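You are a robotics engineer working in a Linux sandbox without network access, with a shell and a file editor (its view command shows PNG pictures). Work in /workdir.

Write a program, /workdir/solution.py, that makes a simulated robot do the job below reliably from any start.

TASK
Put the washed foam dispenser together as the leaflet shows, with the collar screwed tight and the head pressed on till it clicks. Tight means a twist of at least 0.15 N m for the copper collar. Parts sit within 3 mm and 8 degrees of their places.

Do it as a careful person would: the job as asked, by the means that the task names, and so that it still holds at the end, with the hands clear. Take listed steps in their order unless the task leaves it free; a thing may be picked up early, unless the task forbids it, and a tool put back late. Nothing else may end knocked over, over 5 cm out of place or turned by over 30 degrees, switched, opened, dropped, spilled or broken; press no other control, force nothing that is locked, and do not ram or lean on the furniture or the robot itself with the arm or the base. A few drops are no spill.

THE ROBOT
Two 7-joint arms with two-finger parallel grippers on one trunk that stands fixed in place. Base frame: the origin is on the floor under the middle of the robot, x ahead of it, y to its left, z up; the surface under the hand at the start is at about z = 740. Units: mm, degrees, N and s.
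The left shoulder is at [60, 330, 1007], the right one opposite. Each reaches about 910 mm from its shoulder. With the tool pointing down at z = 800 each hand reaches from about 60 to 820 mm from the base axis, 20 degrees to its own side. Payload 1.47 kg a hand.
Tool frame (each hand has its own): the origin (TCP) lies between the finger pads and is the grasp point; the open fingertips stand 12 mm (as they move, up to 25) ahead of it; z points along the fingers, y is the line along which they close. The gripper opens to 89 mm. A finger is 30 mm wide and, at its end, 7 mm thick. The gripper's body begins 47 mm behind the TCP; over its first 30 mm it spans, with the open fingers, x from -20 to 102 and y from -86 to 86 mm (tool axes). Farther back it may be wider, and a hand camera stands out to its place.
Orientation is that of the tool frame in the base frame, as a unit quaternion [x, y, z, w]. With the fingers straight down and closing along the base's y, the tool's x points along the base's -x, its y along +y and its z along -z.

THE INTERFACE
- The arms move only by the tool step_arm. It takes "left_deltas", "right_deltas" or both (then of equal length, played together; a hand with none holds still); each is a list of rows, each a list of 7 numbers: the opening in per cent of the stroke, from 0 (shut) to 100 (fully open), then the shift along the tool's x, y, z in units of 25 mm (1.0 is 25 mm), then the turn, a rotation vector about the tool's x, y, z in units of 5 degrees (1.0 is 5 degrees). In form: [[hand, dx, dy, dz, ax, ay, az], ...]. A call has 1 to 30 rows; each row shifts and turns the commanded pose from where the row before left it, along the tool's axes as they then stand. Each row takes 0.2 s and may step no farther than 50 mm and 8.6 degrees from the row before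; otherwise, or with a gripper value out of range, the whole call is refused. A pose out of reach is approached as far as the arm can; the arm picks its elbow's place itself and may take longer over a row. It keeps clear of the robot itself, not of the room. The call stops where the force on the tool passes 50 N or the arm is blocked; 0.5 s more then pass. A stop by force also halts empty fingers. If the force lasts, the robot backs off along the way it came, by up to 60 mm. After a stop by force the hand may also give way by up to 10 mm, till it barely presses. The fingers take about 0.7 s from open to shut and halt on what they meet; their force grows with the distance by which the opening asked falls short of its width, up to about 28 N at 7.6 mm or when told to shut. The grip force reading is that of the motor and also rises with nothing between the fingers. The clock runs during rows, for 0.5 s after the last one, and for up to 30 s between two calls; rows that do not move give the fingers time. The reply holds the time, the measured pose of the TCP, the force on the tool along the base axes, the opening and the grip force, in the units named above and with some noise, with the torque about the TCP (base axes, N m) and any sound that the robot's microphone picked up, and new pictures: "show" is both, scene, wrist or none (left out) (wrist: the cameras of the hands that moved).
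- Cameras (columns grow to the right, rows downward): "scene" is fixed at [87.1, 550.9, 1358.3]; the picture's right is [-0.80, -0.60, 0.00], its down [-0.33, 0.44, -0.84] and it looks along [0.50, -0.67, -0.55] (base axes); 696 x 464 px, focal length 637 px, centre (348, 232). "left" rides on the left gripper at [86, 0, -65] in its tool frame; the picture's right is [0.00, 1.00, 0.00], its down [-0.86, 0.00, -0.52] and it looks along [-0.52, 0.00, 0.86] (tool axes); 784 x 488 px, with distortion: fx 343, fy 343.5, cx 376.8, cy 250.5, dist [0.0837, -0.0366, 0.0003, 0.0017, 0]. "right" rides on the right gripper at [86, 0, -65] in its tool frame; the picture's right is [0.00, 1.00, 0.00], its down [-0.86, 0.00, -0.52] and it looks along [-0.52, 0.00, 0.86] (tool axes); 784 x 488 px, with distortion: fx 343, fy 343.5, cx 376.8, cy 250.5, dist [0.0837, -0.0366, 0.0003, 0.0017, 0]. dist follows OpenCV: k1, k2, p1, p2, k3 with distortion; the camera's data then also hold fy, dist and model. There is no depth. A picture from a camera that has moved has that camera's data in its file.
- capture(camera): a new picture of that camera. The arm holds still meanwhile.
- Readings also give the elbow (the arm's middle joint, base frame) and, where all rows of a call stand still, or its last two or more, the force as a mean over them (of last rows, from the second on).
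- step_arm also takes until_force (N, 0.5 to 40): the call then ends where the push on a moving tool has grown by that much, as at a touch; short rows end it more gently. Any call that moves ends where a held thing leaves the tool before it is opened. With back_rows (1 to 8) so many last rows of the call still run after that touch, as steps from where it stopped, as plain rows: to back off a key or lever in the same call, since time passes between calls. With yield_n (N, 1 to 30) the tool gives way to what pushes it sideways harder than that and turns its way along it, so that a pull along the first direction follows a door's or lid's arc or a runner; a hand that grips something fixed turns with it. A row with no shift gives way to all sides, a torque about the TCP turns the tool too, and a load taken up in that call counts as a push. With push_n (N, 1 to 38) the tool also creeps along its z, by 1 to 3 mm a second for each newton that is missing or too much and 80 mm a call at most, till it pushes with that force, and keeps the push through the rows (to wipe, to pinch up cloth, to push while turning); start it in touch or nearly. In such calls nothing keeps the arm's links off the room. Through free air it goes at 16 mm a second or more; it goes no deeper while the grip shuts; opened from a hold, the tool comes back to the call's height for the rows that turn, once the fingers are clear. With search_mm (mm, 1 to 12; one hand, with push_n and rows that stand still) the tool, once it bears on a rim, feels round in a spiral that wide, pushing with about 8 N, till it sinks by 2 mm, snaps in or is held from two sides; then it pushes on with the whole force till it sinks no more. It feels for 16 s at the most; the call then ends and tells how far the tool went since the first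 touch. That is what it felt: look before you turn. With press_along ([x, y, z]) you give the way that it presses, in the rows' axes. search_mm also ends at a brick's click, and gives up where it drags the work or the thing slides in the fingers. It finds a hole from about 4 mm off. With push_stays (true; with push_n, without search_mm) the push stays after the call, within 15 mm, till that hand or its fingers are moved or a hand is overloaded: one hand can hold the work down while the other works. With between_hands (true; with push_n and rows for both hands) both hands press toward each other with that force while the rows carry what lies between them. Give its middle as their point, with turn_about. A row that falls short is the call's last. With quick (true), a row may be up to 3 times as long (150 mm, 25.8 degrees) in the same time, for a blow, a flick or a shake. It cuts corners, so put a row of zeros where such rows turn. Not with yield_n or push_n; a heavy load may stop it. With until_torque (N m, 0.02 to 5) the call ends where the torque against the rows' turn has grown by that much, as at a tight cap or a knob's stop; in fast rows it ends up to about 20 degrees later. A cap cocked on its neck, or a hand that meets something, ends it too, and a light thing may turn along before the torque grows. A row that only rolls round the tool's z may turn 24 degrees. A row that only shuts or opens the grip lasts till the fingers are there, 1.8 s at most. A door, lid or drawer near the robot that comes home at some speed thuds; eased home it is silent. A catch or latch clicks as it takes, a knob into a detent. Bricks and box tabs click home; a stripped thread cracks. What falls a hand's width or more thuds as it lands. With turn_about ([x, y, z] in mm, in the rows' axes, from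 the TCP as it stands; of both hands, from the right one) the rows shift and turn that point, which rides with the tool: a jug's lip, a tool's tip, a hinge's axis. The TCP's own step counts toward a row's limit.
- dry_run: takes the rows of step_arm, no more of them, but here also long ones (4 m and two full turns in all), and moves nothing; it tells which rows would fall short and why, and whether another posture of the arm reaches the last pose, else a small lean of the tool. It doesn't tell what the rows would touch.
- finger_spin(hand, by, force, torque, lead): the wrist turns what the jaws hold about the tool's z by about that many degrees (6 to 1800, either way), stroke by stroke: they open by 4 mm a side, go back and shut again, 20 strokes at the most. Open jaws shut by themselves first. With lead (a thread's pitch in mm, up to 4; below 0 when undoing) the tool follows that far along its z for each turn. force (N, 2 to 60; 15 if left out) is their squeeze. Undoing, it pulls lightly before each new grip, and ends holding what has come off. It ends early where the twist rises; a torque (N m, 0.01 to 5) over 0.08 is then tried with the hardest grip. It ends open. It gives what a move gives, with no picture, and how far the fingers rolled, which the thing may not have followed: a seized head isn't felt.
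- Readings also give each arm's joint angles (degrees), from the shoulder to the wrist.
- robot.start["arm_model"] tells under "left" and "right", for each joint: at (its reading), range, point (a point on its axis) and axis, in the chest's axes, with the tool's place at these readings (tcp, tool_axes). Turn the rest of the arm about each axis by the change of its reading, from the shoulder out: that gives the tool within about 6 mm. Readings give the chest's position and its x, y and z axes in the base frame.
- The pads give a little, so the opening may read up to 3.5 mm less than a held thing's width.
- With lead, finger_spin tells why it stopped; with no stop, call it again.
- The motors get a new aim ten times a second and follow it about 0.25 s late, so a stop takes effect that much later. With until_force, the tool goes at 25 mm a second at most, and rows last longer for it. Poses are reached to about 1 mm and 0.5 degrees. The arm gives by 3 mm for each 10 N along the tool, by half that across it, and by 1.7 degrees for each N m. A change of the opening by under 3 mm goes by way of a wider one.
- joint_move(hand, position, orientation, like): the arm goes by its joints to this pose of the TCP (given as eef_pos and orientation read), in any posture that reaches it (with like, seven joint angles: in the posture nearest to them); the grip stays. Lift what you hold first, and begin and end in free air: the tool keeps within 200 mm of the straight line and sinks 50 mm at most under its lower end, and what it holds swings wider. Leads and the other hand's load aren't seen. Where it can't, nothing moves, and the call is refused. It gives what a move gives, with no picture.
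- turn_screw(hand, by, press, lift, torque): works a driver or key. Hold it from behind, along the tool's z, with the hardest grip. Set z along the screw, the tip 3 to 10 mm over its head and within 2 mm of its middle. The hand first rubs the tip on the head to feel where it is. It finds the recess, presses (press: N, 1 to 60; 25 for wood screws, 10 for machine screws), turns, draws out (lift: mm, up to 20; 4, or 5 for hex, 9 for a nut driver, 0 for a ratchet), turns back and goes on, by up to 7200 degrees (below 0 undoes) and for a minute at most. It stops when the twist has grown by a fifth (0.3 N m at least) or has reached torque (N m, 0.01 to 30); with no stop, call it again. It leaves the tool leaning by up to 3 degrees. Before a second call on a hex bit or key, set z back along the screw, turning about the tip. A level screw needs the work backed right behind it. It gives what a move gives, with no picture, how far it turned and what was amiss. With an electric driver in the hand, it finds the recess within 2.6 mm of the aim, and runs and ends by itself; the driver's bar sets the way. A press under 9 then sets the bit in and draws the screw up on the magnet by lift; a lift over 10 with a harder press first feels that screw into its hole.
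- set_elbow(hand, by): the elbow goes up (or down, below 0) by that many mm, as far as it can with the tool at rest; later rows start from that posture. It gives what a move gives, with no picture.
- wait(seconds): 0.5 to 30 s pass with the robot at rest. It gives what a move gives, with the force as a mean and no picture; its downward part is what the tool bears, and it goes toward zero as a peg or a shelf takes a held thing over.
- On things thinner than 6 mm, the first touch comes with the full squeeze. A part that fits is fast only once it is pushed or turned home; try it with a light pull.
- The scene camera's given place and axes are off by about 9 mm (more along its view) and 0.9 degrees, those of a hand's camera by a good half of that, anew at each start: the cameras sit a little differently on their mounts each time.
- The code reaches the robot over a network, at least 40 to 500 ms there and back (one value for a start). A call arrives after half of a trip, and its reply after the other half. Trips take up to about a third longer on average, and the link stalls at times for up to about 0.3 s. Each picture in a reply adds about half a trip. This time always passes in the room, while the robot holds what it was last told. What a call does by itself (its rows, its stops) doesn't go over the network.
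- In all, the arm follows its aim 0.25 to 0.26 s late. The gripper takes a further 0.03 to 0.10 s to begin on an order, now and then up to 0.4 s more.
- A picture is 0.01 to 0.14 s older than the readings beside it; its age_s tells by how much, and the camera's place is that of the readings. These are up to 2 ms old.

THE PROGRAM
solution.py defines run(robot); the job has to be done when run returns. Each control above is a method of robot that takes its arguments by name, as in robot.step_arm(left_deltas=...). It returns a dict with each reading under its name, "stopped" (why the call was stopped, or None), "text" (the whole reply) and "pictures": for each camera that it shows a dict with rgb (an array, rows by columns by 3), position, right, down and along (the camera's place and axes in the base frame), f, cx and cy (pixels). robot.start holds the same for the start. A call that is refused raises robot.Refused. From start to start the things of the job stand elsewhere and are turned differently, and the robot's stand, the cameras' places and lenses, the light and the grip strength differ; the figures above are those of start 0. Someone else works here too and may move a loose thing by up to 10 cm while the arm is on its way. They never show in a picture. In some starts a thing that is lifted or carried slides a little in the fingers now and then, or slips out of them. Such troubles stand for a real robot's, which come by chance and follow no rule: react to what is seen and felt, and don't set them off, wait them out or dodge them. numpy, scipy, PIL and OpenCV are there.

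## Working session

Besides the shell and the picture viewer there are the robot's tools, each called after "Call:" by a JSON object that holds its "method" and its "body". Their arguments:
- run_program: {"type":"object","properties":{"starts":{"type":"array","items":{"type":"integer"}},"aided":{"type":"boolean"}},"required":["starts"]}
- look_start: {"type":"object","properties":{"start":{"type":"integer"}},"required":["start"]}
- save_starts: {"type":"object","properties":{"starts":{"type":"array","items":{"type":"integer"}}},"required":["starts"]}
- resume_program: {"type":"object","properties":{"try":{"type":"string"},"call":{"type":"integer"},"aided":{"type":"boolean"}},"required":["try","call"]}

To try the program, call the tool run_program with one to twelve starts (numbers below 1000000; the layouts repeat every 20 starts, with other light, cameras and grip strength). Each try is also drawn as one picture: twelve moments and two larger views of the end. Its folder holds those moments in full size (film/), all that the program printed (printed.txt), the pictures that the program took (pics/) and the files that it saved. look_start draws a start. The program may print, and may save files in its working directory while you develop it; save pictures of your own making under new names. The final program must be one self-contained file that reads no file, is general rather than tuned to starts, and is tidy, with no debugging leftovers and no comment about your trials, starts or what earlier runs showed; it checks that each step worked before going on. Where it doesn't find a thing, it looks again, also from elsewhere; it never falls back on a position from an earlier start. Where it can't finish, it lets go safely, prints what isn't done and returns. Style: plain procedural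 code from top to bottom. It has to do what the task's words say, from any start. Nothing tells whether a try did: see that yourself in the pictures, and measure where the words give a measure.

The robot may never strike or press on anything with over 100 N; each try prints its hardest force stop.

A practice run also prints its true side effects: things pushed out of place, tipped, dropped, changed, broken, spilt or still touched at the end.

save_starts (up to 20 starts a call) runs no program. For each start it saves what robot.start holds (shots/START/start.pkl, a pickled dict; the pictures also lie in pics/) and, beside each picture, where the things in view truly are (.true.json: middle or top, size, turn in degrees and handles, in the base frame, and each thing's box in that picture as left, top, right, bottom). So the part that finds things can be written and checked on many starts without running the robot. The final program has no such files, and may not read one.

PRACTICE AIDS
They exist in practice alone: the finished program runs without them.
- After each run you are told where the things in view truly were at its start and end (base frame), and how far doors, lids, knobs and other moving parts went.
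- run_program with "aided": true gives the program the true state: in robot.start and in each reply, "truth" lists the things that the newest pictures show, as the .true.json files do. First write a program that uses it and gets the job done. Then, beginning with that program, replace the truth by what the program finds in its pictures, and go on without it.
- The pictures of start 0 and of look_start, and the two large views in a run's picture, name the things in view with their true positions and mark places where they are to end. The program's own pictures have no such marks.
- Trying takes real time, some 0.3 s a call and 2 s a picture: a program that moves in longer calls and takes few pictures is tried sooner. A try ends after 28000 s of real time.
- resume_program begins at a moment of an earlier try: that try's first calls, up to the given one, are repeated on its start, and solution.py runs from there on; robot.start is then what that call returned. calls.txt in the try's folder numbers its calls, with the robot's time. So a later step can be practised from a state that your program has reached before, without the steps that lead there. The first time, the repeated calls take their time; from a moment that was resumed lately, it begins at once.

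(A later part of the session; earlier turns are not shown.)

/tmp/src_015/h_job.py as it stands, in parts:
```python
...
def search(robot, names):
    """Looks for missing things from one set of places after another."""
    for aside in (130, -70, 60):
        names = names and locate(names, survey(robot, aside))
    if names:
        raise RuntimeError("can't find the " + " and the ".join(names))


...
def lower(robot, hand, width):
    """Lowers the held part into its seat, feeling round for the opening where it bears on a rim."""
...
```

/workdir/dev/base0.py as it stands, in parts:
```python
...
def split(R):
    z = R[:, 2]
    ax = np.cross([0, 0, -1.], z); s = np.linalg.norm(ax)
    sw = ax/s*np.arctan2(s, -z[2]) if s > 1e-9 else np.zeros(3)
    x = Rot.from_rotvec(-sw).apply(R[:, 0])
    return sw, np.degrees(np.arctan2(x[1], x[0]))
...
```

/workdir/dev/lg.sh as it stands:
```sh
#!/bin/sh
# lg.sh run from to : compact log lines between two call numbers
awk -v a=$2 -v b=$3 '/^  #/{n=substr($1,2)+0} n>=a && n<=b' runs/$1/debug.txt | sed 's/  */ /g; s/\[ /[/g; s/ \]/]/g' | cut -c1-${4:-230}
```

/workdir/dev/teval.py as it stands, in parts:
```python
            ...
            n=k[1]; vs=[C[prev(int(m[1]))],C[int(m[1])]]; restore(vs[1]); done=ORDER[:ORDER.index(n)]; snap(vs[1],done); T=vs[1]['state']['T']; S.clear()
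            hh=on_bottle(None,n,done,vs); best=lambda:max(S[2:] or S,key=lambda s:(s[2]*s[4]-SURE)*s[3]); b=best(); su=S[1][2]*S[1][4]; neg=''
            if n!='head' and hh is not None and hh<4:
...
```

Call:
{"method": "run_program", "body": {"starts": [40,41,42,43,44,45,46,47,48,49,51,55], "aided": true}}

```text
start 40: the program ran to its end; ended at 1057 s after 441 calls; force stops 0; side effects: none; picture: runs/015_start40/film.png
truly, at the start (base frame, mm): stoneware dispenser middle [564.0, 68.0, 802.0], turned 21.0 degrees; pump barrel middle [514.0, -147.0, 764.0], turned 90.0 degrees; valve rod middle [434.0, -73.0, 778.0], turned -90.0 degrees; pump spring middle [415.0, 54.0, 758.0], turned -1.0 degrees; pump piston middle [446.0, -107.0, 768.0], turned -2.0 degrees; foam screen middle [404.0, 109.0, 751.0], turned -174.0 degrees; copper collar middle [372.0, -204.0, 759.0], turned 50.0 degrees; foamer head middle [599.0, -224.0, 757.0], turned 54.0 degrees; small silicone mat middle [469.0, -178.0, 753.0], turned -90.0 degrees
truly, at the end (base frame, mm): stoneware dispenser middle [562.0, 67.0, 802.0], turned 21.0 degrees; pump piston middle [561.0, 67.0, 881.0], turned -93.0 degrees; copper collar middle [562.0, 67.0, 867.0], turned -177.0 degrees; foamer head middle [558.0, 58.0, 912.0], turned 65.0 degrees
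  #441 t1057 park<stand_clear r [ 240.7 -519.9 1059.9] F [-0.2 -0.4 -0.1] T 0.02 -0.03 w 89.0
END 1057.3 cpu 197

start 41: the program ran to its end; ended at 680 s after 321 calls; force stops 0; side effects: none; picture: runs/015_start41/film.png
truly, at the start (base frame, mm): stoneware dispenser middle [442.0, 207.0, 802.0], turned 70.0 degrees; pump barrel middle [473.0, 13.0, 764.0], turned 90.0 degrees; valve rod middle [393.0, 87.0, 778.0], turned -90.0 degrees; pump spring middle [503.0, 274.0, 758.0], turned -11.0 degrees; pump piston middle [577.0, 0.0, 763.0], turned 29.0 degrees; foam screen middle [353.0, -67.0, 756.0], turned 23.0 degrees; copper collar middle [588.0, -103.0, 756.0], turned 31.0 degrees; foamer head middle [395.0, -209.0, 757.0], turned -34.0 degrees; small silicone mat middle [428.0, -18.0, 753.0], turned -90.0 degrees; foam dispenser leaflet middle [704.0, 265.0, 873.0], turned -102.0 degrees
truly, at the end (base frame, mm): stoneware dispenser middle [443.0, 208.0, 802.0], turned 68.0 degrees; pump piston middle [443.0, 209.0, 881.0], turned -3.0 degrees; copper collar middle [443.0, 208.0, 867.0], turned -12.0 degrees; foamer head middle [433.0, 209.0, 913.0], turned -14.0 degrees
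  #321 t680 park<stand_clear r [ 239.4 -520.  1060.3] F [ 0.7  0.7 -0.1] T 0.02 -0.01 w 88.5
END 680.2 cpu 102

start 42: the program ran to its end; ended at 1049 s after 439 calls; force stops 0; side effects: none; picture: runs/015_start42/film.png
truly, at the start (base frame, mm): stoneware dispenser middle [466.0, 134.0, 802.0], turned -154.0 degrees; pump barrel middle [442.0, -41.0, 764.0], turned 90.0 degrees; valve rod middle [363.0, 34.0, 778.0], turned -91.0 degrees; pump spring middle [402.0, -1.0, 763.0], turned -172.0 degrees; pump piston middle [348.0, 203.0, 763.0], turned 23.0 degrees; foam screen middle [501.0, -77.0, 751.0], turned -106.0 degrees; copper collar middle [301.0, 108.0, 756.0], turned -101.0 degrees; foamer head middle [272.0, -15.0, 757.0], turned -69.0 degrees; foam dispenser leaflet middle [668.0, 72.0, 873.0], turned -104.0 degrees; small silicone mat middle [397.0, -72.0, 753.0], turned -91.0 degrees
truly, at the end (base frame, mm): stoneware dispenser middle [470.0, 134.0, 802.0], turned -159.0 degrees; pump piston middle [470.0, 134.0, 881.0], turned 169.0 degrees; foam screen middle [470.0, 134.0, 902.0], turned -141.0 degrees; copper collar middle [470.0, 134.0, 867.0], turned -119.0 degrees; foamer head middle [272.0, -15.0, 757.0], turned -69.0 degrees
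  #439 t1049 park<stand_clear r [ 239.6 -520.  1060.1] F [-0.3 -0.6 -0.5] T 0.04 -0.01 w 88.9
END 1048.7 cpu 150

start 43: the program did not end by itself; ended at 27 s after 18 calls; force stops 0; side effects: none; picture: runs/015_start43/film.png
truly, at the start (base frame, mm): stoneware dispenser middle [493.0, 93.0, 802.0], turned 126.0 degrees; pump barrel middle [435.0, -89.0, 764.0], turned 90.0 degrees; valve rod middle [355.0, -15.0, 778.0], turned -90.0 degrees; pump spring middle [365.0, 204.0, 758.0], turned -7.0 degrees; pump piston middle [349.0, 157.0, 763.0], turned -62.0 degrees; foam screen middle [353.0, -329.0, 751.0], turned 151.0 degrees; copper collar middle [307.0, -151.0, 761.0], turned 180.0 degrees; foamer head middle [457.0, -308.0, 757.0], turned 24.0 degrees; small silicone mat middle [390.0, -120.0, 753.0], turned -90.0 degrees; foam dispenser leaflet middle [664.0, 93.0, 873.0], turned -92.0 degrees
truly, at the end (base frame, mm): stoneware dispenser middle [493.0, 93.0, 802.0], turned 126.0 degrees; pump barrel middle [435.0, -89.0, 764.0], turned 90.0 degrees; valve rod middle [355.0, -15.0, 778.0], turned -90.0 degrees; pump spring middle [365.0, 204.0, 758.0], turned -7.0 degrees; pump piston middle [349.0, 157.0, 763.0], turned -62.0 degrees; foam screen middle [353.0, -329.0, 751.0], turned 151.0 degrees; copper collar middle [307.0, -151.0, 761.0], turned 180.0 degrees; foamer head middle [457.0, -308.0, 757.0], turned 24.0 degrees; small silicone mat middle [390.0, -120.0, 753.0], turned -90.0 degrees

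start 44: the program ran to its end; ended at 753 s after 345 calls; force stops 0; side effects: none; picture: runs/015_start44/film.png
truly, at the start (base frame, mm): stoneware dispenser middle [576.0, 154.0, 802.0], turned 80.0 degrees; pump barrel middle [545.0, -87.0, 764.0], turned 91.0 degrees; valve rod middle [464.0, -14.0, 778.0], turned -89.0 degrees; pump spring middle [635.0, -63.0, 758.0], turned -45.0 degrees; pump piston middle [379.0, -121.0, 763.0], turned 157.0 degrees; foam screen middle [388.0, 15.0, 751.0], turned 105.0 degrees; copper collar middle [361.0, -214.0, 756.0], turned -15.0 degrees; foamer head middle [456.0, -304.0, 757.0], turned 41.0 degrees; small silicone mat middle [501.0, -119.0, 753.0], turned -89.0 degrees
truly, at the end (base frame, mm): stoneware dispenser middle [581.0, 155.0, 802.0], turned 80.0 degrees; pump piston middle [581.0, 156.0, 881.0], turned -89.0 degrees; copper collar middle [581.0, 155.0, 867.0], turned -118.0 degrees; foamer head middle [582.0, 167.0, 911.0], turned -97.0 degrees
  #345 t753 park<stand_clear r [ 239.3 -521.2 1059.8] F [ 0.2 -0.1 -1. ] T 0.0 -0.02 w 88.5
END 752.8 cpu 119

start 45: the program ran to its end; ended at 879 s after 354 calls; force stops 0; side effects: none; picture: runs/015_start45/film.png
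truly, at the start (base frame, mm): stoneware dispenser middle [485.0, 259.0, 802.0], turned 164.0 degrees; pump barrel middle [419.0, 13.0, 764.0], turned 92.0 degrees; valve rod middle [337.0, 85.0, 778.0], turned -88.0 degrees; pump spring middle [493.0, 99.0, 758.0], turned -83.0 degrees; pump piston middle [520.0, -118.0, 763.0], turned -105.0 degrees; foam screen middle [435.0, 124.0, 745.0], turned 13.0 degrees; copper collar middle [406.0, -170.0, 759.0], turned 104.0 degrees; foamer head middle [347.0, 191.0, 757.0], turned 166.0 degrees; small silicone mat middle [375.0, -19.0, 753.0], turned -88.0 degrees; foam dispenser leaflet middle [669.0, 249.0, 873.0], turned -91.0 degrees
truly, at the end (base frame, mm): stoneware dispenser middle [487.0, 256.0, 802.0], turned -165.0 degrees; pump piston middle [488.0, 256.0, 881.0], turned -110.0 degrees; copper collar middle [487.0, 256.0, 867.0], turned 160.0 degrees; foamer head middle [502.0, 252.0, 909.0], turned 165.0 degrees
  #354 t879 park<stand_clear l [ 239.6  519.8 1060.2] F [0.8 1.4 0.2] T 0.05 0.01 w 88.8
END 879.4 cpu 112

start 46: the program ran to its end; ended at 713 s after 369 calls; force stops 0; side effects: none; picture: runs/015_start46/film.png
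truly, at the start (base frame, mm): stoneware dispenser middle [414.0, 168.0, 802.0], turned -83.0 degrees; pump barrel middle [493.0, -43.0, 764.0], turned 97.0 degrees; valve rod middle [405.0, 21.0, 778.0], turned -83.0 degrees; pump spring middle [537.0, 161.0, 758.0], turned 63.0 degrees; pump piston middle [533.0, 46.0, 766.0], turned 96.0 degrees; foam screen middle [612.0, -173.0, 751.0], turned 47.0 degrees; copper collar middle [484.0, -165.0, 761.0], turned -95.0 degrees; foamer head middle [375.0, 91.0, 757.0], turned -177.0 degrees; small silicone mat middle [452.0, -79.0, 753.0], turned -83.0 degrees; foam dispenser leaflet middle [749.0, 166.0, 873.0], turned -103.0 degrees
truly, at the end (base frame, mm): stoneware dispenser middle [413.0, 169.0, 802.0], turned -83.0 degrees; pump piston middle [413.0, 169.0, 881.0], turned 101.0 degrees; copper collar middle [413.0, 169.0, 867.0], turned 155.0 degrees; foamer head middle [424.0, 165.0, 919.0], turned 166.0 degrees
  #369 t713 park<stand_clear r [ 240.2 -519.9 1060.3] F [0.  0.  0.5] T -0.01 -0.04 w 88.9
END 712.6 cpu 116

start 47: the program ran to its end; ended at 800 s after 336 calls; force stops 0; side effects: none; picture: runs/015_start47/film.png
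truly, at the start (base frame, mm): stoneware dispenser middle [518.0, 192.0, 802.0], turned -44.0 degrees; pump barrel middle [548.0, 8.0, 764.0], turned 91.0 degrees; valve rod middle [467.0, 81.0, 778.0], turned -89.0 degrees; pump spring middle [464.0, 267.0, 758.0], turned 163.0 degrees; pump piston middle [624.0, 136.0, 763.0], turned -165.0 degrees; foam screen middle [610.0, -86.0, 751.0], turned 9.0 degrees; copper collar middle [519.0, -166.0, 760.0], turned 159.0 degrees; foamer head middle [390.0, 208.0, 757.0], turned 57.0 degrees; small silicone mat middle [503.0, -24.0, 753.0], turned -89.0 degrees
truly, at the end (base frame, mm): stoneware dispenser middle [520.0, 186.0, 802.0], turned -18.0 degrees; pump piston middle [521.0, 185.0, 881.0], turned 111.0 degrees; copper collar middle [520.0, 186.0, 867.0], turned 74.0 degrees; foamer head middle [529.0, 178.0, 912.0], turned 137.0 degrees
  #336 t800 park<stand_clear l [ 239.8  519.9 1059.7] F [-0.8 -0.1 -0.6] T 0.0 -0.02 w 88.6
END 799.9 cpu 111

start 48: the program ran to its end; ended at 743 s after 352 calls; force stops 0; side effects: none; picture: runs/015_start48/film.png
truly, at the start (base frame, mm): stoneware dispenser middle [509.0, 194.0, 802.0], turned 115.0 degrees; pump barrel middle [532.0, -97.0, 764.0], turned 88.0 degrees; valve rod middle [455.0, -19.0, 778.0], turned -92.0 degrees; pump spring middle [625.0, -67.0, 758.0], turned -118.0 degrees; pump piston middle [515.0, 64.0, 763.0], turned -98.0 degrees; foam screen middle [484.0, 115.0, 751.0], turned -44.0 degrees; copper collar middle [614.0, -160.0, 756.0], turned -98.0 degrees; foamer head middle [503.0, -329.0, 757.0], turned -171.0 degrees; small silicone mat middle [486.0, -126.0, 753.0], turned -92.0 degrees
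truly, at the end (base frame, mm): stoneware dispenser middle [510.0, 193.0, 802.0], turned 115.0 degrees; pump piston middle [510.0, 192.0, 881.0], turned -42.0 degrees; copper collar middle [510.0, 193.0, 867.0], turned 63.0 degrees; foamer head middle [512.0, 179.0, 911.0], turned 90.0 degrees
  #352 t743 park<stand_clear l [ 239.4  520.3 1058.9] F [ 0.  -0.4  0. ] T 0.03 0.03 w 89.0
END 743.1 cpu 112

start 49: the program ran to its end; ended at 982 s after 400 calls; force stops 0; side effects: none; picture: runs/015_start49/film.png
truly, at the start (base frame, mm): stoneware dispenser middle [508.0, 378.0, 802.0], turned -30.0 degrees; pump barrel middle [535.0, 61.0, 764.0], turned 90.0 degrees; valve rod middle [455.0, 135.0, 778.0], turned -90.0 degrees; pump spring middle [411.0, 88.0, 763.0], turned -56.0 degrees; pump piston middle [601.0, 42.0, 763.0], turned 64.0 degrees; foam screen middle [538.0, -178.0, 751.0], turned 90.0 degrees; copper collar middle [395.0, 142.0, 760.0], turned 3.0 degrees; foamer head middle [381.0, 11.0, 752.0], turned 51.0 degrees; small silicone mat middle [490.0, 30.0, 753.0], turned -90.0 degrees
truly, at the end (base frame, mm): stoneware dispenser middle [507.0, 377.0, 802.0], turned -8.0 degrees; pump piston middle [506.0, 377.0, 881.0], turned 8.0 degrees; copper collar middle [507.0, 377.0, 867.0], turned 38.0 degrees; foamer head middle [498.0, 379.0, 913.0], turned -19.0 degrees
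  #400 t981 park<stand_clear r [ 239.9 -520.  1060.2] F [-0.2  0.1  0. ] T 0.0 0.02 w 88.7
END 981.4 cpu 142

start 51: the program ran to its end; ended at 330 s after 138 calls; force stops 0; side effects: none; picture: runs/015_start51/film.png
truly, at the start (base frame, mm): stoneware dispenser middle [561.0, 162.0, 802.0], turned 129.0 degrees; pump barrel middle [535.0, -39.0, 764.0], turned 91.0 degrees; valve rod middle [455.0, 35.0, 778.0], turned -90.0 degrees; pump spring middle [374.0, -187.0, 758.0], turned 145.0 degrees; pump piston middle [454.0, -267.0, 763.0], turned -178.0 degrees; foam screen middle [488.0, 208.0, 751.0], turned 97.0 degrees; copper collar middle [573.0, -279.0, 756.0], turned -147.0 degrees; foamer head middle [345.0, -97.0, 757.0], turned -91.0 degrees; small silicone mat middle [490.0, -70.0, 753.0], turned -90.0 degrees
truly, at the end (base frame, mm): stoneware dispenser middle [561.0, 162.0, 802.0], turned 129.0 degrees; pump barrel middle [561.0, 162.0, 814.0], turned -14.0 degrees; pump piston middle [561.0, 163.0, 881.0], turned 76.0 degrees; foam screen middle [440.0, 123.0, 751.0], turned 49.0 degrees; copper collar middle [573.0, -279.0, 756.0], turned -147.0 degrees; foamer head middle [345.0, -97.0, 757.0], turned -91.0 degrees
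  #134 t330 park<stand_clear r [ 240.  -520.  1060.1] F [-0.2 -0.1 -0.1] T 0.01 0.03 w 88.7
END 330.2 cpu 68

start 55: the program did not end by itself; ended at 55 s after 19 calls; force stops 0; side effects: none; picture: runs/015_start55/film.png
truly, at the start (base frame, mm): stoneware dispenser middle [380.0, 300.0, 802.0], turned 22.0 degrees; pump barrel middle [535.0, 61.0, 764.0], turned 90.0 degrees; valve rod middle [455.0, 135.0, 778.0], turned -90.0 degrees; pump spring middle [483.0, 100.0, 763.0], turned -131.0 degrees; pump piston middle [534.0, 290.0, 763.0], turned 19.0 degrees; foam screen middle [396.0, 1.0, 745.0], turned 90.0 degrees; copper collar middle [343.0, -53.0, 756.0], turned 72.0 degrees; foamer head middle [629.0, -87.0, 757.0], turned 78.0 degrees; small silicone mat middle [490.0, 30.0, 753.0], turned -90.0 degrees; foam dispenser leaflet middle [742.0, 192.0, 873.0], turned -88.0 degrees
truly, at the end (base frame, mm): stoneware dispenser middle [380.0, 300.0, 802.0], turned 22.0 degrees; pump barrel middle [535.0, 61.0, 764.0], turned 90.0 degrees; valve rod middle [455.0, 135.0, 778.0], turned -90.0 degrees; pump spring middle [483.0, 100.0, 763.0], turned -131.0 degrees; pump piston middle [534.0, 290.0, 763.0], turned 19.0 degrees; foam screen middle [396.0, 1.0, 745.0], turned 90.0 degrees; copper collar middle [343.0, -53.0, 756.0], turned 72.0 degrees; foamer head middle [629.0, -87.0, 757.0], turned 78.0 degrees
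```

```bash
cd /workdir; for d in runs/015*; do echo "$d $(grep -h '^Done\|^Not done\|Error' $d/debug.txt | cut -c1-150) refused $(grep -c REFUSED $d/debug.txt)"; done; ls runs/015_start43 runs/015_start55; cat runs/015_start43/printed.txt runs/015_start55/printed.txt | tail; tail -n 3 runs/015_start43/calls.txt runs/015_start55/calls.txt;  free -m; cat /sys/fs/cgroup/memory.max /sys/fs/cgroup/memory.events 2>/dev/null; dmesg 2>/dev/null | tail -5; cut -c1-330 /tmp/mock1.txt /tmp/mock2.txt | sed 's/near5:stroke.<genexpr>//'
```

```text
runs/015_start40 Not done: head (the head won't click on). refused 0
runs/015_start41 Not done: head (the head won't click on). refused 0
runs/015_start42 Not done: head (the head can't be gripped or won't go in). refused 0
runs/015_start43  refused 0
runs/015_start44 Not done: head (the head won't click on). refused 0
runs/015_start45 Not done: head (the head won't click on). refused 0
runs/015_start46 Not done: head (can't find the head). refused 0
runs/015_start47 Not done: head (the head won't click on). refused 0
runs/015_start48 Not done: head (the head won't click on). refused 0
runs/015_start49 Not done: head (can't find the head). refused 0
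runs/015_start51 Not done: screen, collar, head (the right arm has no clear way). refused 4
runs/015_start55  refused 0
runs/015_start43:
calls.txt
debug.txt
film
film.png
pics
printed.txt
solution.py

runs/015_start55:
calls.txt
debug.txt
film
film.png
pics
printed.txt
solution.py
==> runs/015_start43/calls.txt <==
16 25.1 s capture
17 27.0 s joint_move
18 27.2 s capture

==> runs/015_start55/calls.txt <==
17 29.8 s joint_move
18 29.9 s capture
19 54.9 s joint_move
               total        used        free      shared  buff/cache   available
Mem:            3984         354        3586          13         266        3629
Swap:              0           0           0
Traceback (most recent call last):
  File "/workdir/dev/mock.py", line 77, in <module>
    e=(abs(apply(inverse(W0['mat']),p[:3,3])[:2])-(80,130)).max(); p=shift(Z*(740+5*(e<0)-lowest(n,p)))@p
                                                                                          ^^^^^^
NameError: name 'lowest' is not defined. Did you mean: 'lower'?
Traceback (most recent call last):
  File "/workdir/dev/mock.py", line 77, in <module>
    e=(abs(apply(inverse(W0['mat']),p[:3,3])[:2])-(80,130)).max(); p=shift(Z*(740+5*(e<0)-lowest(n,p)))@p
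                                                                                          ^^^^^^
NameError: name 'lowest' is not defined. Did you mean: 'lower'?
```

```bash
cd /workdir
cat > dev/sq.sh <<'E'
#!/bin/sh
sed 's/  */ /g; s/\[ /[/g; s/ \]/]/g; s/ T [-0-9. ]* w / w/; s/stopped in row//; s/(left hand)//; s/(right hand)//; s/ F \[[^]]*\]//; s/None <[^>]*> at//; s/the [a-z]* tool went since the first touch://' | cut -c1-${1:-170}
E
chmod +x dev/sq.sh; for k in 40 44 45 46 47 48 49; do echo == $k; grep -A200 -m1 "PLAN (head" runs/015_start$k/debug.txt | awk '/lower|ON_BOTTLE|let_go/{print} /press_head.*FORCE/{print; exit}' | sed 's/ \(rod\|spring\|barrel\|collar\|bottle\)([^)]*)//g' | dev/sq.sh; done; grep -h -o "the commanded[^']*" runs/014_start10/debug.txt | sort | uniq -c | head -3
```

```text
== 40
 #383 t904 lift<lower r [561.8 68.5 945.5] w31.6  11 : FORCE | piston(561,69,881,1) screen(562,68,902,1) head(556,59,919,0,60)
 #384 t905 set_jaws<let_go r [561.8 68.5 945.4] w41.2 | piston(561,69,881,0) screen(561,69,902,2) head(555,59,919,1,60)
 #385 t907 lift<let_go r [561.8 68.3 991.1] w41.2 
 #386 t908 set_jaws<let_go r [561.9 68.3 991.] w58.5 
ON_BOTTLE (head) -> 1.10 
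 #395 t932 press_head<click_head l [561.1 69. 953.] w0.2 heard: snap  15 : FORCE | piston(561,68,881,1) screen(561,68,902,2) head(556,58,912,0,60)
== 44
 #285 t592 lift<lower r [577.1 145.8 945.5] w31.6  10 : FORCE | piston(580,156,881,1) screen(580,155,902,4) head(583,166,919,0,-103)
 #286 t610 lower<insert r [577.3 145.8 942.9] w31.6  [-0.2, -0.3, -2.4] | piston(580,155,881,1) head(583,166,917,0,-104)
 #287 t611 set_jaws<let_go r [578. 145.5 941.5] w41.5 | piston(580,157,881,0) screen(580,157,902,4) head(583,168,916,1,-104)
 #288 t612 lift<let_go r [577.4 144.1 987.6] w41.5 
 #289 t614 set_jaws<let_go r [577.4 144.1 987.5] w58.2 
ON_BOTTLE (head) -> -1.13 
 #298 t631 press_head<click_head l [582.3 156. 953.6] w0.0 heard: snap  17 : FORCE | piston(581,157,881,1) screen(581,157,902,2) head(584,168,911,2,-104)
== 45
 #296 t712 lift<lower l [495.5 256.1 945.1] w31.5  10 : FORCE | piston(486,257,882,1) screen(486,257,902,2) head(497,255,919,0,165)
 #297 t729 lower<insert l [496.6 255.3 941.5] w31.5  [0.8, -0.4, -2.6] | piston(487,257,881,1) screen(487,257,902,3) head(498,254,916,0,165)
 #298 t730 set_jaws<let_go l [496.8 255.5 939.6] w41.6 | piston(487,257,881,0) head(497,254,916,0,166)
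 #299 t732 lift<let_go l [498.1 253.4 984.1] w41.6 
 #300 t734 set_jaws<let_go l [498.1 253.5 984.] w58.4 
ON_BOTTLE (head) -> -0.79 
 #310 t756 press_head<click_head l [488.8 256.9 953.4] w0.0 heard: snap  14 : FORCE | piston(487,257,881,1) head(498,254,911,1,166)
== 46
 #282 t563 lift<lower r [413.2 166.9 945.8] w31.6  11 : FORCE | piston(413,169,881,1) head(424,166,919,4,166)
 #283 t564 set_jaws<let_go r [413.2 166.9 945.8] w41.4 | piston(413,169,881,0) screen(413,168,902,4) head(424,165,919,5,166)
 #284 t566 lift<let_go r [411.9 166.2 990.] w41.4 
 #285 t567 set_jaws<let_go r [411.9 166.2 989.9] w58.2 
ON_BOTTLE (head) -> None 
ON_BOTTLE (head) -> None 
== 47
 #278 t650 lift<lower l [529.3 185. 945.9] w31.7 | piston(519,188,881,0) screen(519,188,902,4) head(528,181,920,3,137)
 #279 t652 set_jaws<let_go l [529.5 185.1 945.] w41.6 | piston(520,187,881,0) screen(520,187,902,4) head(529,180,920,3,137)
 #280 t654 lift<let_go l [527.6 186.5 989.6] w41.6 
 #281 t655 set_jaws<let_go l [527.6 186.5 989.5] w58.4 
ON_BOTTLE (head) -> 2.87 
 #290 t674 press_head<click_head l [519.5 185.4 958.] w0.1  12 : FORCE | screen(520,187,902,3) head(527,179,916,1,137)
== 48
 #293 t589 lift<lower r [507.9 185.5 945.5] w31.7  10 : FORCE | screen(509,194,902,4) head(509,183,919,0,91)
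 #294 t606 lower<insert r [508.1 186.4 942.8] w31.7  [-0.1, 0.7, -2.5] | piston(509,194,881,1) head(509,183,917,0,90)
 #295 t608 set_jaws<let_go r [507.8 187.6 941.8] w41.5 | piston(509,193,881,0) screen(509,193,902,3) head(509,181,917,1,90)
 #296 t610 lift<let_go r [508.7 187.5 987.] w41.5 
 #297 t611 set_jaws<let_go r [508.6 187.5 987.] w58.6 
ON_BOTTLE (head) -> -0.60 
 #305 t629 press_head<click_head l [508.8 189.8 953.1] w0.1 heard: snap  14 : FORCE | piston(510,193,881,1) screen(510,193,902,4) head(510,182,912,1,90)
== 49
 #295 t752 lift<lower r [507.3 346.6 927.4] w31.0  11 : FORCE | piston(507,377,881,1) screen(507,377,902,5) head(496,380,919,2,-17)
 #296 t753 set_jaws<let_go r [507.3 346.6 927.4] w41.0 | piston(506,376,881,0) screen(506,376,902,4) head(495,379,919,3,-17)
 #297 t755 lift<let_go r [506.8 346.6 973.] w41.0 
 #298 t757 set_jaws<let_go r [506.8 346.5 972.9] w57.4 
ON_BOTTLE (head) -> 1.84 
 #307 t776 press_head<click_head l [507.3 375.6 953.] w0.0 heard: snap  17 : FORCE | screen(506,376,902,3) head(495,379,912,0,-17)
      4 the commanded pose is now the measured one
```

```bash
cd /workdir && export OMP_NUM_THREADS=1 OPENBLAS_NUM_THREADS=1; grep -A12 -m1 "PLAN (head" runs/015_start42/debug.txt | dev/sq.sh; grep "SLID (head\|FIND (head" runs/015_start42/debug.txt | dev/sq.sh | head -5; echo; grep -A100 -m1 "PLAN (screen" runs/015_start51/debug.txt | dev/sq.sh 260; python3 dev/teval.py on runs/015_start4[0124] > /tmp/1.txt &  python3 dev/teval.py on runs/015_start4[5-9]; wait; cat /tmp/1.txt
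```

```text
PLAN (head None) -> {cost:0.38 hand:left grasp:<[-8.4 -0.2 43.2] z[19.6 0.5 -53.8]> width:30.50 gape:48.50} 
 #270 t679 park<pick_up r [239.9 -521.3 1059.4] w88.9 
 #271 t682 pick_up<bring l [290. -60.8 923.2] w88.8 
 #272 t684 pick_up<bring l [278.4 -31.9 838.3] w88.8 
 #273 pic l 
SLID (head) -> (<[274.4 -24.8 740.1] z[0. -0. 57.3]> 0.18) 
PICK_UP (head) -> False 
 #274 t688 survey<inspect l [449.6 29.2 1040.3] w88.8 
 #275 pic l 
 #276 t691 survey<inspect l [469.6 148.9 1040.1] w88.8 
 #277 pic l 
 #278 t694 survey<inspect l [449.5 229.2 1039.6] w88.8 
 #279 pic l 
FIND (head None) -> (<[275.1 -24.7 740.3] z[0.8 -0.3 57.3]> 0.59) 
SLID (head) -> (<[274.4 -24.8 740.1] z[0. -0. 57.3]> 0.18) 
FIND (head <[275.4 -24.8 740.1] z[0. -0. 57.3]>) -> (<[274.9 -24.4 739.4] z[0.3 -1. 57.3]> 0.58) 
SLID (head) -> (<[275.1 -24.2 739.4] z[-0. 0. 57.3]> 0.16) 
FIND (head <[275. -24.7 739.4] z[-0. 0. 57.3]>) -> (<[275.2 -24.7 740.] z[0.6 -0.7 57.3]> 0.59) 

PLAN (screen None) -> {cost:0.65 hand:right grasp:<[-7.7 3.5 36.9] z[17.8 -8.2 -53.8]> width:10.50 gape:28.50} 
 #116 t284 park<pick_up l [239.8 519.8 1059.6] w88.9 
 #117 t286 pick_up<bring r [558.7 154.8 1024.4] w58.2 
 #118 t292 pick_up<bring r [468.6 173.9 981.8] w58.2 
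 #119 t293 pick_up<bring r [480.8 212. 832.3] w58.2 
 #120 pic r 
SLID (screen) -> (<[489.6 207.9 739.4] z[-0. -0. 57.3]> 0.62) 
 #121 t296 set_jaws<pick_up r [481.3 211.5 831.3] w28.6 
 #122 t299 pick_up<bring r [481.9 211.1 776.5] w28.6 
 #123 t301 set_jaws<pick_up r [481.9 211.2 776.8] w10.4 | screen(488,208,751,1)
 #124 t304 lift<pick_up r [481.9 211.4 836.4] w10.4 | screen(488,209,811,1)
PICK_UP (screen) -> True 
 #125 t306 carry<bring r [469.6 173.6 985.8] w10.4 | screen(476,171,960,0)
REFUSED joint_move [559.2 152.4 1033.9] it found no way there; nothing moved
REFUSED joint_move [554. 122. 1048.4] it found no way there; nothing moved
REFUSED joint_move [439.2 152.4 1053.9] it found no way there; nothing moved
REFUSED joint_move [503.4 34.9 1003.9] it found no way there; nothing moved
Not done: screen, collar, head (the right arm has no clear way).
 #126 t311 put_down<stand_clear r [438.5 128. 822.1] w10.4 | screen(440,121,796,0)
 #127 t317 put_down<stand_clear r [438.5 129.3 777.1] w10.4  26 : FORCE | screen(440,122,751,0)
 #128 t319 set_jaws<let_go r [438.5 129.3 777.] w20.4 | screen(440,123,751,0)
 #129 t321 lift<let_go r [438.4 129.2 821.3] w20.4 
 #130 t323 set_jaws<let_go r [438.4 129.2 821.2] w58.4 
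 #131 t324 set_jaws<stand_clear r [438.4 129.2 821.2] w88.7 
 #132 t326 park<stand_clear r [438.3 129.2 890.8] w88.7 
 #133 t328 park<stand_clear r [501.9 -323.4 1046.5] w88.7 
 #134 t330 park<stand_clear r [240. -520. 1060.1] w88.7 
45 ba 0.5(62*98 b49 x56) ro 1.5(58*97 b58 x56) sp 0.0(55*97 b57 x57) pi -0.4(62*99 b63 x62) sc -0.0(61*96 b59 x58) co 0.7(53*96 b61 x62) co 1.1(58*95 b58 x64) he 0.6(70*97 b64) he 1.5(73*99 b73) he 1.4(76*99 b77) he -0.1(76*99 b75)
46 ba -1.1(42*92 b38 x41) ro -0.4(58*93 b55 x57) sp 0.0(62*88 b53 x58) pi None(50*92 b44) sc -0.5(58*84 b49 x50) co -0.1(49*98 b51 x49) co 0.4(56*95 b43 x46) he None(52*84 b43) he None(57*87 b49)
47 ba None(73*93 b69) ba None(58*99 b57) ba 0.9(52*95 b50 x54) ro 0.5(61*97 b59 x60) sp 0.0(62*98 b62 x62) pi -1.0(56*97 b56 x56) sc -0.2(64*98 b63 x65) co 0.7(61*98 b59 x61) co 0.2(58*86 b55 x59) he 0.2(68*98 b71) he -0.5(73*95 b69) he 1.0(73*96 b71) he -0.3(72*95 b70)
48 ba 0.5(45*91 b41 x44) ro 0.3(58*95 b56 x57) sp 0.0(65*92 b60 x60) pi 0.3(58*95 b56 x57) sc -0.6(61*90 b56 x56) co 0.5(53*97 b54 x57) co 0.9(61*94 b60 x69) he 0.0(56*91 b60) he 0.4(67*90 b61) he 0.3(69*90 b61) he 0.9(69*90 b62)
49 ba 1.0(59*72 b40 x42) ro 0.1(60*83 b51 x50) sp 0.0(56*70 b39 x40) pi 0.1(57*98 b47 x48) sc -1.7(57*75 b43 x43) co -0.0(50*97 b30 x32) co 0.2(60*84 b37 x41) he 0.3(53*75 b48) he None(64*66 b42) he None(61*67 b40)
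40 ba 0.2(48*85 b41 x43) ro 0.6(59*98 b56 x58) sp 0.0(62*96 b60 x62) pi -1.2(57*95 b54 x56) sc -1.2(56*94 b52 x52) co 1.3(57*95 b70 x76) co 1.2(66*95 b63 x71) he -0.1(58*92 b54) he -1.2(86*97 b85) he 0.3(79*97 b78) he -0.5(78*97 b76)
41 ba 0.5(57*87 b47 x53) ro 0.2(53*92 b48 x49) sp 0.0(62*93 b58 x59) pi 0.3(57*98 b57 x57) sc -1.1(68*95 b65 x64) co 0.9(52*97 b67 x68) co 1.2(58*95 b62 x67) he 0.2(80*94 b75) he -1.0(76*97 b75) he -1.2(75*97 b72) he -1.2(75*96 b73)
42 ba 0.1(49*92 b45 x50) ro 1.3(55*96 b53 x54) sp 0.0(52*96 b38 x49) pi -0.7(60*95 b58 x58) sc -1.0(59*92 b55 x55) co None(58*94 b55) co None(69*90 b62) co 1.6(55*98 b51 x47) co 1.2(57*97 b58 x64)
44 ba -0.1(50*97 b48 x57) ro 0.5(63*97 b62 x61) sp 0.0(58*98 b57 x57) pi -0.1(60*99 b61 x62) sc -1.2(61*99 b61 x61) co 1.0(54*97 b62 x61) co 0.4(65*96 b62 x70) he 0.6(79*96 b77) he -0.3(70*95 b66) he 0.1(69*96 b67) he 0.3(70*96 b68)
```

```bash
cd /workdir && export OMP_NUM_THREADS=1 OPENBLAS_NUM_THREADS=1; sed -i 's/S\[2:\]/S[3:]/g; s/su=S\[1\]\[2\]\*S\[1\]\[4\]/su=S[2][2]*S[2][4]/' dev/teval.py; cat > dev/story.py <<'E'
# story.py runs... : one line per run with the events
import re,sys
for d in sys.argv[1:]:
    o=[]; n=0; b=None
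    for l in open(d+'/debug.txt'):
        m=re.match(r'  #(\d+) (\S+) (\S+)',l)
        if m:
            n=int(m[1])
            if m[3].startswith('lower<'): o.append('s')
            if m[3].startswith('put_down') and o[-1][:4]!='down': o.append('down#%d'%n)
            if m[3].startswith('twist'): o.append(('T' if 'tighten' in m[3] else 't')+('!' if 'stopped' in l else ''))
            if 'left the tool' in l: o.append('SLIP#%d'%n)
            h=re.search(r'heard: (\w+)',l)
            if h: o.append(h[1])
            k=re.search(r'bottle\((-?\d+),(-?\d+),\d+,(\d+),(-?\d+)',l)
            if k:
                k=list(map(int,k.groups()))
                if b and (abs(k[0]-b[0])+abs(k[1]-b[1])>4 or k[2]>2 or abs((k[3]-b[3]+180)%360-180)>6): o.append('B#%d(%d,%d,t%d,y%d)'%(n,k[0]-b[0],k[1]-b[1],k[2],(k[3]-b[3]+180)%360-180))
                b=k
        elif l.startswith('PICK_UP'): o.append('|'+l[9:11]+('' if 'True' in l else '-MISS#%d'%n))
        elif l.startswith(('LOWER','FOLLOW','INSERT','COIL','TIGHTEN','PRESS')) and 'False' in l: o.append('no%s#%d'%(l[:3].lower(),n))
        elif l.startswith('ON_BOTTLE'): o.append('=%s'%l.split('-> ')[1].strip()[:4]+('#%d'%n if 'None' in l else ''))
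        elif l.startswith('REFUSED'): o.append('REF')
        elif l.startswith(('Done','Not done','Traceback')): o.append(l.strip()[:60] if l[0]!='D' else 'DONE')
    print(d.split('start')[1],re.sub(r'(t ){3,}',lambda m:'%dt '%(len(m[0])//2),' '.join(o)))
E
python3 dev/story.py runs/015_start4[0124-9]
```

```text
40 |ba =0.17 |ro =0.71 |sp =0 |pi-MISS#104 |pi =-1.5 |sc =-0.5 |co SLIP#180 thud |co down#208 SLIP#208 thud down#209 |co down#238 |co =-0.6 11t t! T! T! =-8.5 |he =1.10 snap nopre#399 =-6.8 nopre#415 =-6.2 nopre#431 =-5.9 Not done: head (the head won't click on).
41 |ba =0.43 |ro =0.24 |sp =0 |pi =-0.3 |sc =-0.6 |co =0.74 11t t! T! T! =-8.5 |he s =-1.3 snap nopre#284 =-5.4 nopre#299 =-5.7 nopre#313 =-5.5 Not done: head (the head won't click on).
42 |ba =-0.1 |ro s s B#61(3,-1,t3,y0) s nolow#63 =1.21 |sp =0 |pi =-1.4 |sc =-0.0 |co nofol#164 =1.19 11t t! T! T! =-8.4 |he-MISS#273 |he-MISS#294 |he-MISS#315 |he-MISS#337 |he-MISS#358 |he-MISS#379 |he-MISS#400 |he-MISS#421 Not done: head (the head can't be gripped or won't go in).
44 |ba =0.05 |ro =0.49 |sp =0 |pi-MISS#99 |pi =-0.6 |sc =-0.8 |co s s B#185(4,3,t1,y-1) =0.75 11t t! T! T! =-9.1 |he s =-1.1 snap nopre#302 =-6.7 nopre#322 =-6.4 B#336(4,0,t3,y0) nopre#337 =-6.0 Not done: head (the head won't click on).
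45 |ba s =0.58 |ro s =1.43 |sp =0 |pi =-0.8 |sc-MISS#129 |sc =0.48 |co s B#197(1,1,t1,y29) =0.07 10t t! T! T! =-8.4 |he s =-0.7 snap nopre#314 =-5.9 nopre#330 =-5.8 nopre#345 =-8.6 Not done: head (the head won't click on).
46 |ba =-1.0 |ro =-0.1 |sp =0 |pi =-0.7 |sc =0.18 |co =-0.6 11t t! T! T! =-8.9 |he =None#287 =None#311 Not done: head (can't find the head).
47 |ba nofol#29 s =0.77 |ro =0.43 |sp =0 |pi =-1.5 |sc s =-1.2 |co s B#182(0,-3,t1,y26) =-0.1 10t t! T! T! =-9.1 |he =2.87 snap nopre#294 =-5.8 nopre#310 =-5.5 nopre#327 =-5.8 Not done: head (the head won't click on).
48 |ba =0.41 |ro =0.30 |sp =0 |pi-MISS#101 |pi =-0.1 |sc =-0.1 |co s =0.02 11t t! T! T! =-8.6 |he s =-0.6 snap nopre#309 =-5.8 nopre#326 =-5.9 nopre#342 =-5.5 Not done: head (the head won't click on).
49 |ba =1.00 |ro =0.13 |sp SLIP#78 |sp =0 |pi s =-0.1 |sc =-1.2 |co s B#197(0,-1,t1,y22) =-0.5 11t t! T! T! =-9.3 |he =1.84 snap nopre#311 =None#319 =None#342 Not done: head (can't find the head).
```

```bash
cd /workdir && for a in "40 103 104" "44 98 99" "48 100 101" "45 128 129" "42 163 165" "47 28 30"; do set -- $a; echo == $1; dev/lg.sh 015_start$1 $2 $3 | dev/sq.sh; done; for k in 40 41 42 44 45 46 47 48 49; do echo == $k; grep -B6 "LOWER (.* 47.30" runs/015_start$k/debug.txt | grep "insert<\|lower" | tail -4 | sed 's/ \(rod\|spring\|screen\)([^)]*)//g' | dev/sq.sh 200; done
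```

```text
== 40
 #103 t237 set_jaws<pick_up l [444.7 -105.3 798.7] w34.0 
 #104 t239 lift<pick_up l [444.8 -106.4 857.7] w34.0 
PICK_UP (piston) -> False 
== 44
 #98 t209 pick_up<bring l [378.3 -122. 848.7] w88.8 | piston(333,-155,763,0)
 #99 pic l piston(332,-155,763,0)
SLID (piston) -> (<[377.5 -123.9 739.6] z[0. -0. 57.3]> 0.00) 
PICK_UP (piston) -> False 
== 48
 #100 t218 pick_up<bring l [521.8 58.6 847.7] w88.9 | piston(566,36,764,0)
 #101 pic l piston(571,33,764,0)
SLID (piston) -> (<[514.4 68.3 740.3] z[0. 0. 57.3]> 0.00) 
PICK_UP (piston) -> False 
== 45
 #128 t329 set_jaws<pick_up r [432.6 145.3 773.5] w28.8 | screen(441,125,745,90,14)
 #129 t331 lift<pick_up r [431.4 144. 827.7] w28.8 
PICK_UP (screen) -> False 
== 42
 #163 t421 look_at<carry l [492.2 253.2 1010.5] w88.8 
 #164 pic l 
FOLLOW_BOTTLE () -> False 
 #165 t425 park<carry l [239.6 520.3 1060.2] w88.8 
== 47
 #28 t57 look_at<carry l [536.9 302.1 956.5] w88.8 | barrel(518,191,945,0)
 #29 pic l barrel(518,191,944,0)
FOLLOW_BOTTLE () -> False 
 #30 t60 park<carry l [239.4 520.4 1059.5] w88.8 
== 40
 #282 t663 insert<bring l [557.4 49.6 941.6] w47.3 | collar(564,69,936,1,-173)
 #283 t669 lift<lower l [556.7 49.3 881.6] w47.3  27 : FORCE | bottle(562,68,803,0,21) barrel(562,69,814,0) piston(562,69,882,0) collar(563,69,876,0,-173)
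== 41
 #166 t320 insert<bring l [441.6 209.7 951.4] w47.4 
 #167 t326 lift<lower l [441.1 209.4 890.6] w47.4 | bottle(441,208,803,0,70) piston(442,208,882,0) collar(442,208,876,0,-5)
== 42
 #185 t465 insert<bring r [468.7 136.6 953.2] w47.0 
 #186 t471 lift<lower r [469.4 136.4 892.4] w47.0 | bottle(470,135,803,0,-158) piston(469,134,881,1) collar(470,134,878,0,-116)
== 44
 #182 t365 lift<lower l [577.8 155.6 904.3] w47.3  22 : FORCE | piston(577,155,881,1) collar(578,155,889,0,-112)
 #183 t369 lower<insert l [577.8 155. 896.2] w47.3  [-0.1, -0.4, -8.3]  5 : it sank and bears again, or is held from two sides | piston(577,154,881,0) collar(578,155,881,1,-112)
 #184 t370 lift<lower l [577.8 155. 896.1] w47.3  3 : FORCE | collar(578,154,881,0,-112)
 #185 t387 lower<insert l [581.9 157.4 892.3] w47.3  [4.1, 2.3, -3.7] | bottle(580,157,803,1,79) barrel(581,157,815,1) piston(582,157,882,2) collar(581,157,877,1,-111)
== 45
 #195 t463 insert<bring l [485.5 259.1 951.3] w47.8 | collar(486,258,938,1,135)
 #196 t469 lift<lower l [485.7 258.8 894.1] w47.8  26 : FORCE | piston(485,257,881,0) collar(486,258,881,1,135)
 #197 t488 lower<insert l [485.5 259.4 889.7] w47.1  [-0.4, 0.4, -0.4] | bottle(486,258,803,1,-165) barrel(485,258,814,1) piston(485,258,882,1) collar(486,259,876,0,134)
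== 46
 #181 t343 insert<bring l [413.1 167.2 953.3] w47.7 
 #182 t349 lift<lower l [413.6 168.1 893.3] w47.7 | bottle(414,168,803,0,-83) piston(413,167,882,0) collar(413,168,878,0,160)
== 47
 #180 t396 insert<bring l [524.4 190. 951.8] w48.1 | collar(518,192,937,0,53)
 #181 t402 lift<lower l [524.5 190.8 896.] w48.1  24 : FORCE | bottle(518,192,803,0,-44) piston(519,192,881,0) collar(518,193,881,0,53)
 #182 t420 lower<insert l [523.1 187.1 891.3] w48.1  [-1.5, -3.6, -0.2] | bottle(518,189,803,1,-18) barrel(518,189,814,1) piston(518,190,882,1) collar(517,190,876,1,53)
== 48
 #191 t372 insert<bring l [514.5 192.6 951.6] w47.7 | collar(508,195,937,0,68)
 #192 t377 lift<lower l [513.7 192.1 903.] w47.7  22 : FORCE | collar(507,194,889,0,68)
 #193 t383 lower<insert l [514.4 192.2 890.7] w47.7  [0.3, -1.0, -5.1]  5 : it sank and bears again, or is held from two sides | bottle(508,194,803,1,115) barrel(508,194,814,1) piston(507,194,882,1) c
== 49
 #195 t486 insert<bring l [515.7 381. 951.6] w47.6 | collar(507,379,936,2,19)
 #196 t491 lift<lower l [515.1 381.1 912.1] w47.6  18 : FORCE | piston(507,379,881,1) collar(506,379,897,2,19)
 #197 t511 lower<insert l [518.2 378.9 891.6] w47.6  [2.6, -0.6, -3.4] | bottle(508,377,803,1,-8) barrel(508,377,814,1) piston(509,377,882,1) collar(509,377,876,1,18)
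```

```bash
cd /workdir && for a in "40 97 103" "45 122 128" "42 55 70" "40 199 211"; do set -- $a; echo == $1; dev/lg.sh 015_start$1 $2 $3 300| grep -v "pic [lr] $\|park\|FOLLOW\|FIND (head" | sed 's/ F \[/ f[/' | dev/sq.sh 200; done; grep "PLAN (piston" runs/015_start40/debug.txt | dev/sq.sh;  grep "PLAN (screen" runs/015_start45/debug.txt | dev/sq.sh; grep "PLAN (collar" runs/015_start40/debug.txt | dev/sq.sh
```

```text
== 40
 #97 t223 pick_up<bring l [367.4 131.9 962.8] f[0.4 -0.6 -0.3] w88.8 
 #98 t226 pick_up<bring l [445.1 -105.1 853.6] f[-0.8 0.1 -0.9] w88.8 
SLID (piston) -> (<[444.9 -106.4 744.4] z[0. -0. 57.3]> 0.62) 
 #100 t230 set_jaws<pick_up l [445.1 -105.1 853.7] f[-1.2 0.2 -0.8] w34.4 
 #101 t233 pick_up<bring l [444.7 -105.3 798.6] f[0.3 0.2 0.9] w34.4 | piston(512,-176,768,0)
 #102 t234 set_jaws<pick_up l [444.7 -105.3 798.7] f[0.1 0.2 0.5] w0.0 
 #103 t237 set_jaws<pick_up l [444.7 -105.3 798.7] f[0.1 -0.2 0.1] w34.0 
== 45
 #122 t318 pick_up<bring r [420.1 104.9 972.8] f[-0.4 -0.1 -0.4] w88.6 
 #123 t320 pick_up<bring r [431.2 143.3 823.2] f[0.4 -0.6 -0.5] w88.6 
SLID (screen) -> (<[438.2 113.2 746.2] z[-12.5 55.7 -5.3]> 0.46) 
 #125 t322 set_jaws<pick_up r [431.2 143.3 823.3] f[0.9 0.5 -0.5] w28.8 
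 #126 t325 pick_up<bring r [432.5 144.1 770.3] f[-0.4 0.2 1.] w28.8 
 #127 t327 set_jaws<pick_up r [432.7 145.4 773.3] f[-0.3 1.1 5.6] w0.0 | screen(439,124,745,90,13)
 #128 t329 set_jaws<pick_up r [432.6 145.3 773.5] f[0.3 -1. 0.3] w28.8 | screen(441,125,745,90,14)
== 42
MEASURE_HELD (right) ->  <[464.8 132.6 881.6] z[-0. 0. 57.3]>
 #57 t144 insert<bring r [466. 124.7 957.8] f[0. -0.8 -0.8] w8.0 | rod(467,134,914,0)
 #58 t150 lift<lower r [466.3 126. 901.5] f[-1.6 -0.7 -0.5] w8.0  25 : FORCE | barrel(466,134,814,0) rod(467,135,858,1)
 #59 t168 lower<insert r [470. 123.6 902.1] f[-1.3 0.7 2.4] w8.0  [3.8, -2.3, 0.6] | bottle(468,133,803,2,-154) barrel(469,133,815,2) rod(470,132,858,1)
 #60 t170 lift<lower r [470.2 123.3 902.1] f[-0.1 0.2 1.7] w8.0  3 : FORCE | bottle(468,133,803,1,-154) barrel(469,133,815,1)
 #61 t187 lower<insert r [473.9 121.5 902.8] f[-2.1 1.3 3.3] w8.0  [3.8, -2.6, 0.6] | bottle(471,132,804,3,-154) barrel(472,132,815,3) rod(474,131,858,2)
 #62 t189 lift<lower r [473.8 121.2 902.8] f[-0.1 0.1 1.5] w8.0  3 : FORCE 
 #63 t206 lower<insert r [474.4 120.8 902.] f[-1.8 0.3 3.4] w8.0  [0.5, -0.8, -0.5] | bottle(472,133,804,2,-158) barrel(473,133,815,2) rod(474,131,858,3)
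LOWER (right 8) -> False 
 #64 t210 lift<insert r [475.5 120.8 955.8] f[1. -0.8 -1.3] w8.0 | bottle(470,135,802,0,-158) barrel(470,136,814,0) rod(475,131,912,4)
 #65 pic l rod(475,132,912,4)
 #66 pic r rod(475,131,912,4)
MEASURE_HELD (right) ->  <[475. 133.3 879.7] z[1.7 -3.5 57.2]>
 #67 t214 insert<bring r [468.2 127.3 958.5] f[0. -0.3 -0.2] w8.0 | rod(470,135,914,0)
MEASURE_HELD (right) ->  <[470.3 134.2 881.1] z[0. -0. 57.3]>
 #70 t217 insert<bring r [467.4 127.9 958.3] f[0.8 -0.6 0.1] w8.0 | rod(469,136,914,1)
== 40
 #200 t438 survey<inspect r [350.3 -250. 1039.6] f[-0.5 0. -0.4] w88.8 
FIND (collar None) -> (<[462.8 -84.8 778.8] z[5.2 -8.6 -56.4]> 0.37) 
PLAN (collar None) -> {cost:inf} 
PLAN (collar [420. 60. 0.]) -> {cost:9.50 hand:right grasp:<[-9.5 -9.1 -1.9] z[23.8 22.7 46.9]> width:47.30 gape:65.30} 
 #202 t470 pick_up<bring r [472.1 -93.2 837.3] f[-0.1 -0.1 -0.5] w88.8 
SLID (collar) -> (<[459.5 -82.9 778.8] z[5.2 -8.6 -56.4]> 0.35) 
 #204 t472 set_jaws<pick_up r [472.1 -93.4 837.7] f[0. 1.2 -0.3] w66.3 
 #205 t476 pick_up<bring r [469.9 -93. 783.3] f[-0.1 -0.4 -0.4] w66.3 
 #206 t477 set_jaws<pick_up r [470. -93.1 783.4] f[-0.8 1.2 -0.3] w50.5 | collar(459,-85,769,90,58)
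 #207 t480 lift<pick_up r [470.5 -93. 842.] f[0.1 -0.3 -0.1] w50.5 | collar(459,-84,828,90,53)
PICK_UP (collar) -> True 
 #208 t483 put_down<bring r [400.8 34.3 967.4] f[-0.6 -0.1 0.8] w0.2 heard: thud stopped : the held thing left the tool | collar(402,-13,756,180,116)
 #209 t485 put_down<bring r [411.1 75.4 821.8] f[-0.8 -0.3 0.2] w0.2 
PLAN (piston None) -> {cost:0.00 hand:left grasp:<[0. 0. 54.] z[0. -0. -57.3]> width:16 gape:34} 
PLAN (piston None) -> {cost:0.00 hand:left grasp:<[0. -0. 54.] z[-0. 0. -57.3]> width:16 gape:34} 
PLAN (screen None) -> {cost:9.62 hand:right grasp:<[-24.4 0.4 28.5] z[57.3 -0.8 -0.]> width:10.50 gape:28.50} 
PLAN (screen None) -> {cost:10.67 hand:right grasp:<[-24.4 0.1 28.5] z[57.3 -0.3 -0.]> width:10.50 gape:28.50} 
PLAN (collar None) -> {cost:0.05 hand:left grasp:<[0. 0. 32.] z[0. -0. -57.3]> width:47.30 gape:65.30} 
PLAN (collar None) -> {cost:inf} 
PLAN (collar [420. 60. 0.]) -> {cost:9.50 hand:right grasp:<[-9.5 -9.1 -1.9] z[23.8 22.7 46.9]> width:47.30 gape:65.30} 
PLAN (collar None) -> {cost:inf} 
PLAN (collar [420. 60. 0.]) -> {cost:10.14 hand:right grasp:<[-6.2 11.7 -1.9] z[15.4 -29. 46.9]> width:47.30 gape:65.30} 
PLAN (collar None) -> {cost:2.72 hand:left grasp:<[-8.8 16.7 22.2] z[22. -41.5 -32.9]> width:47.30 gape:65.30} 
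```

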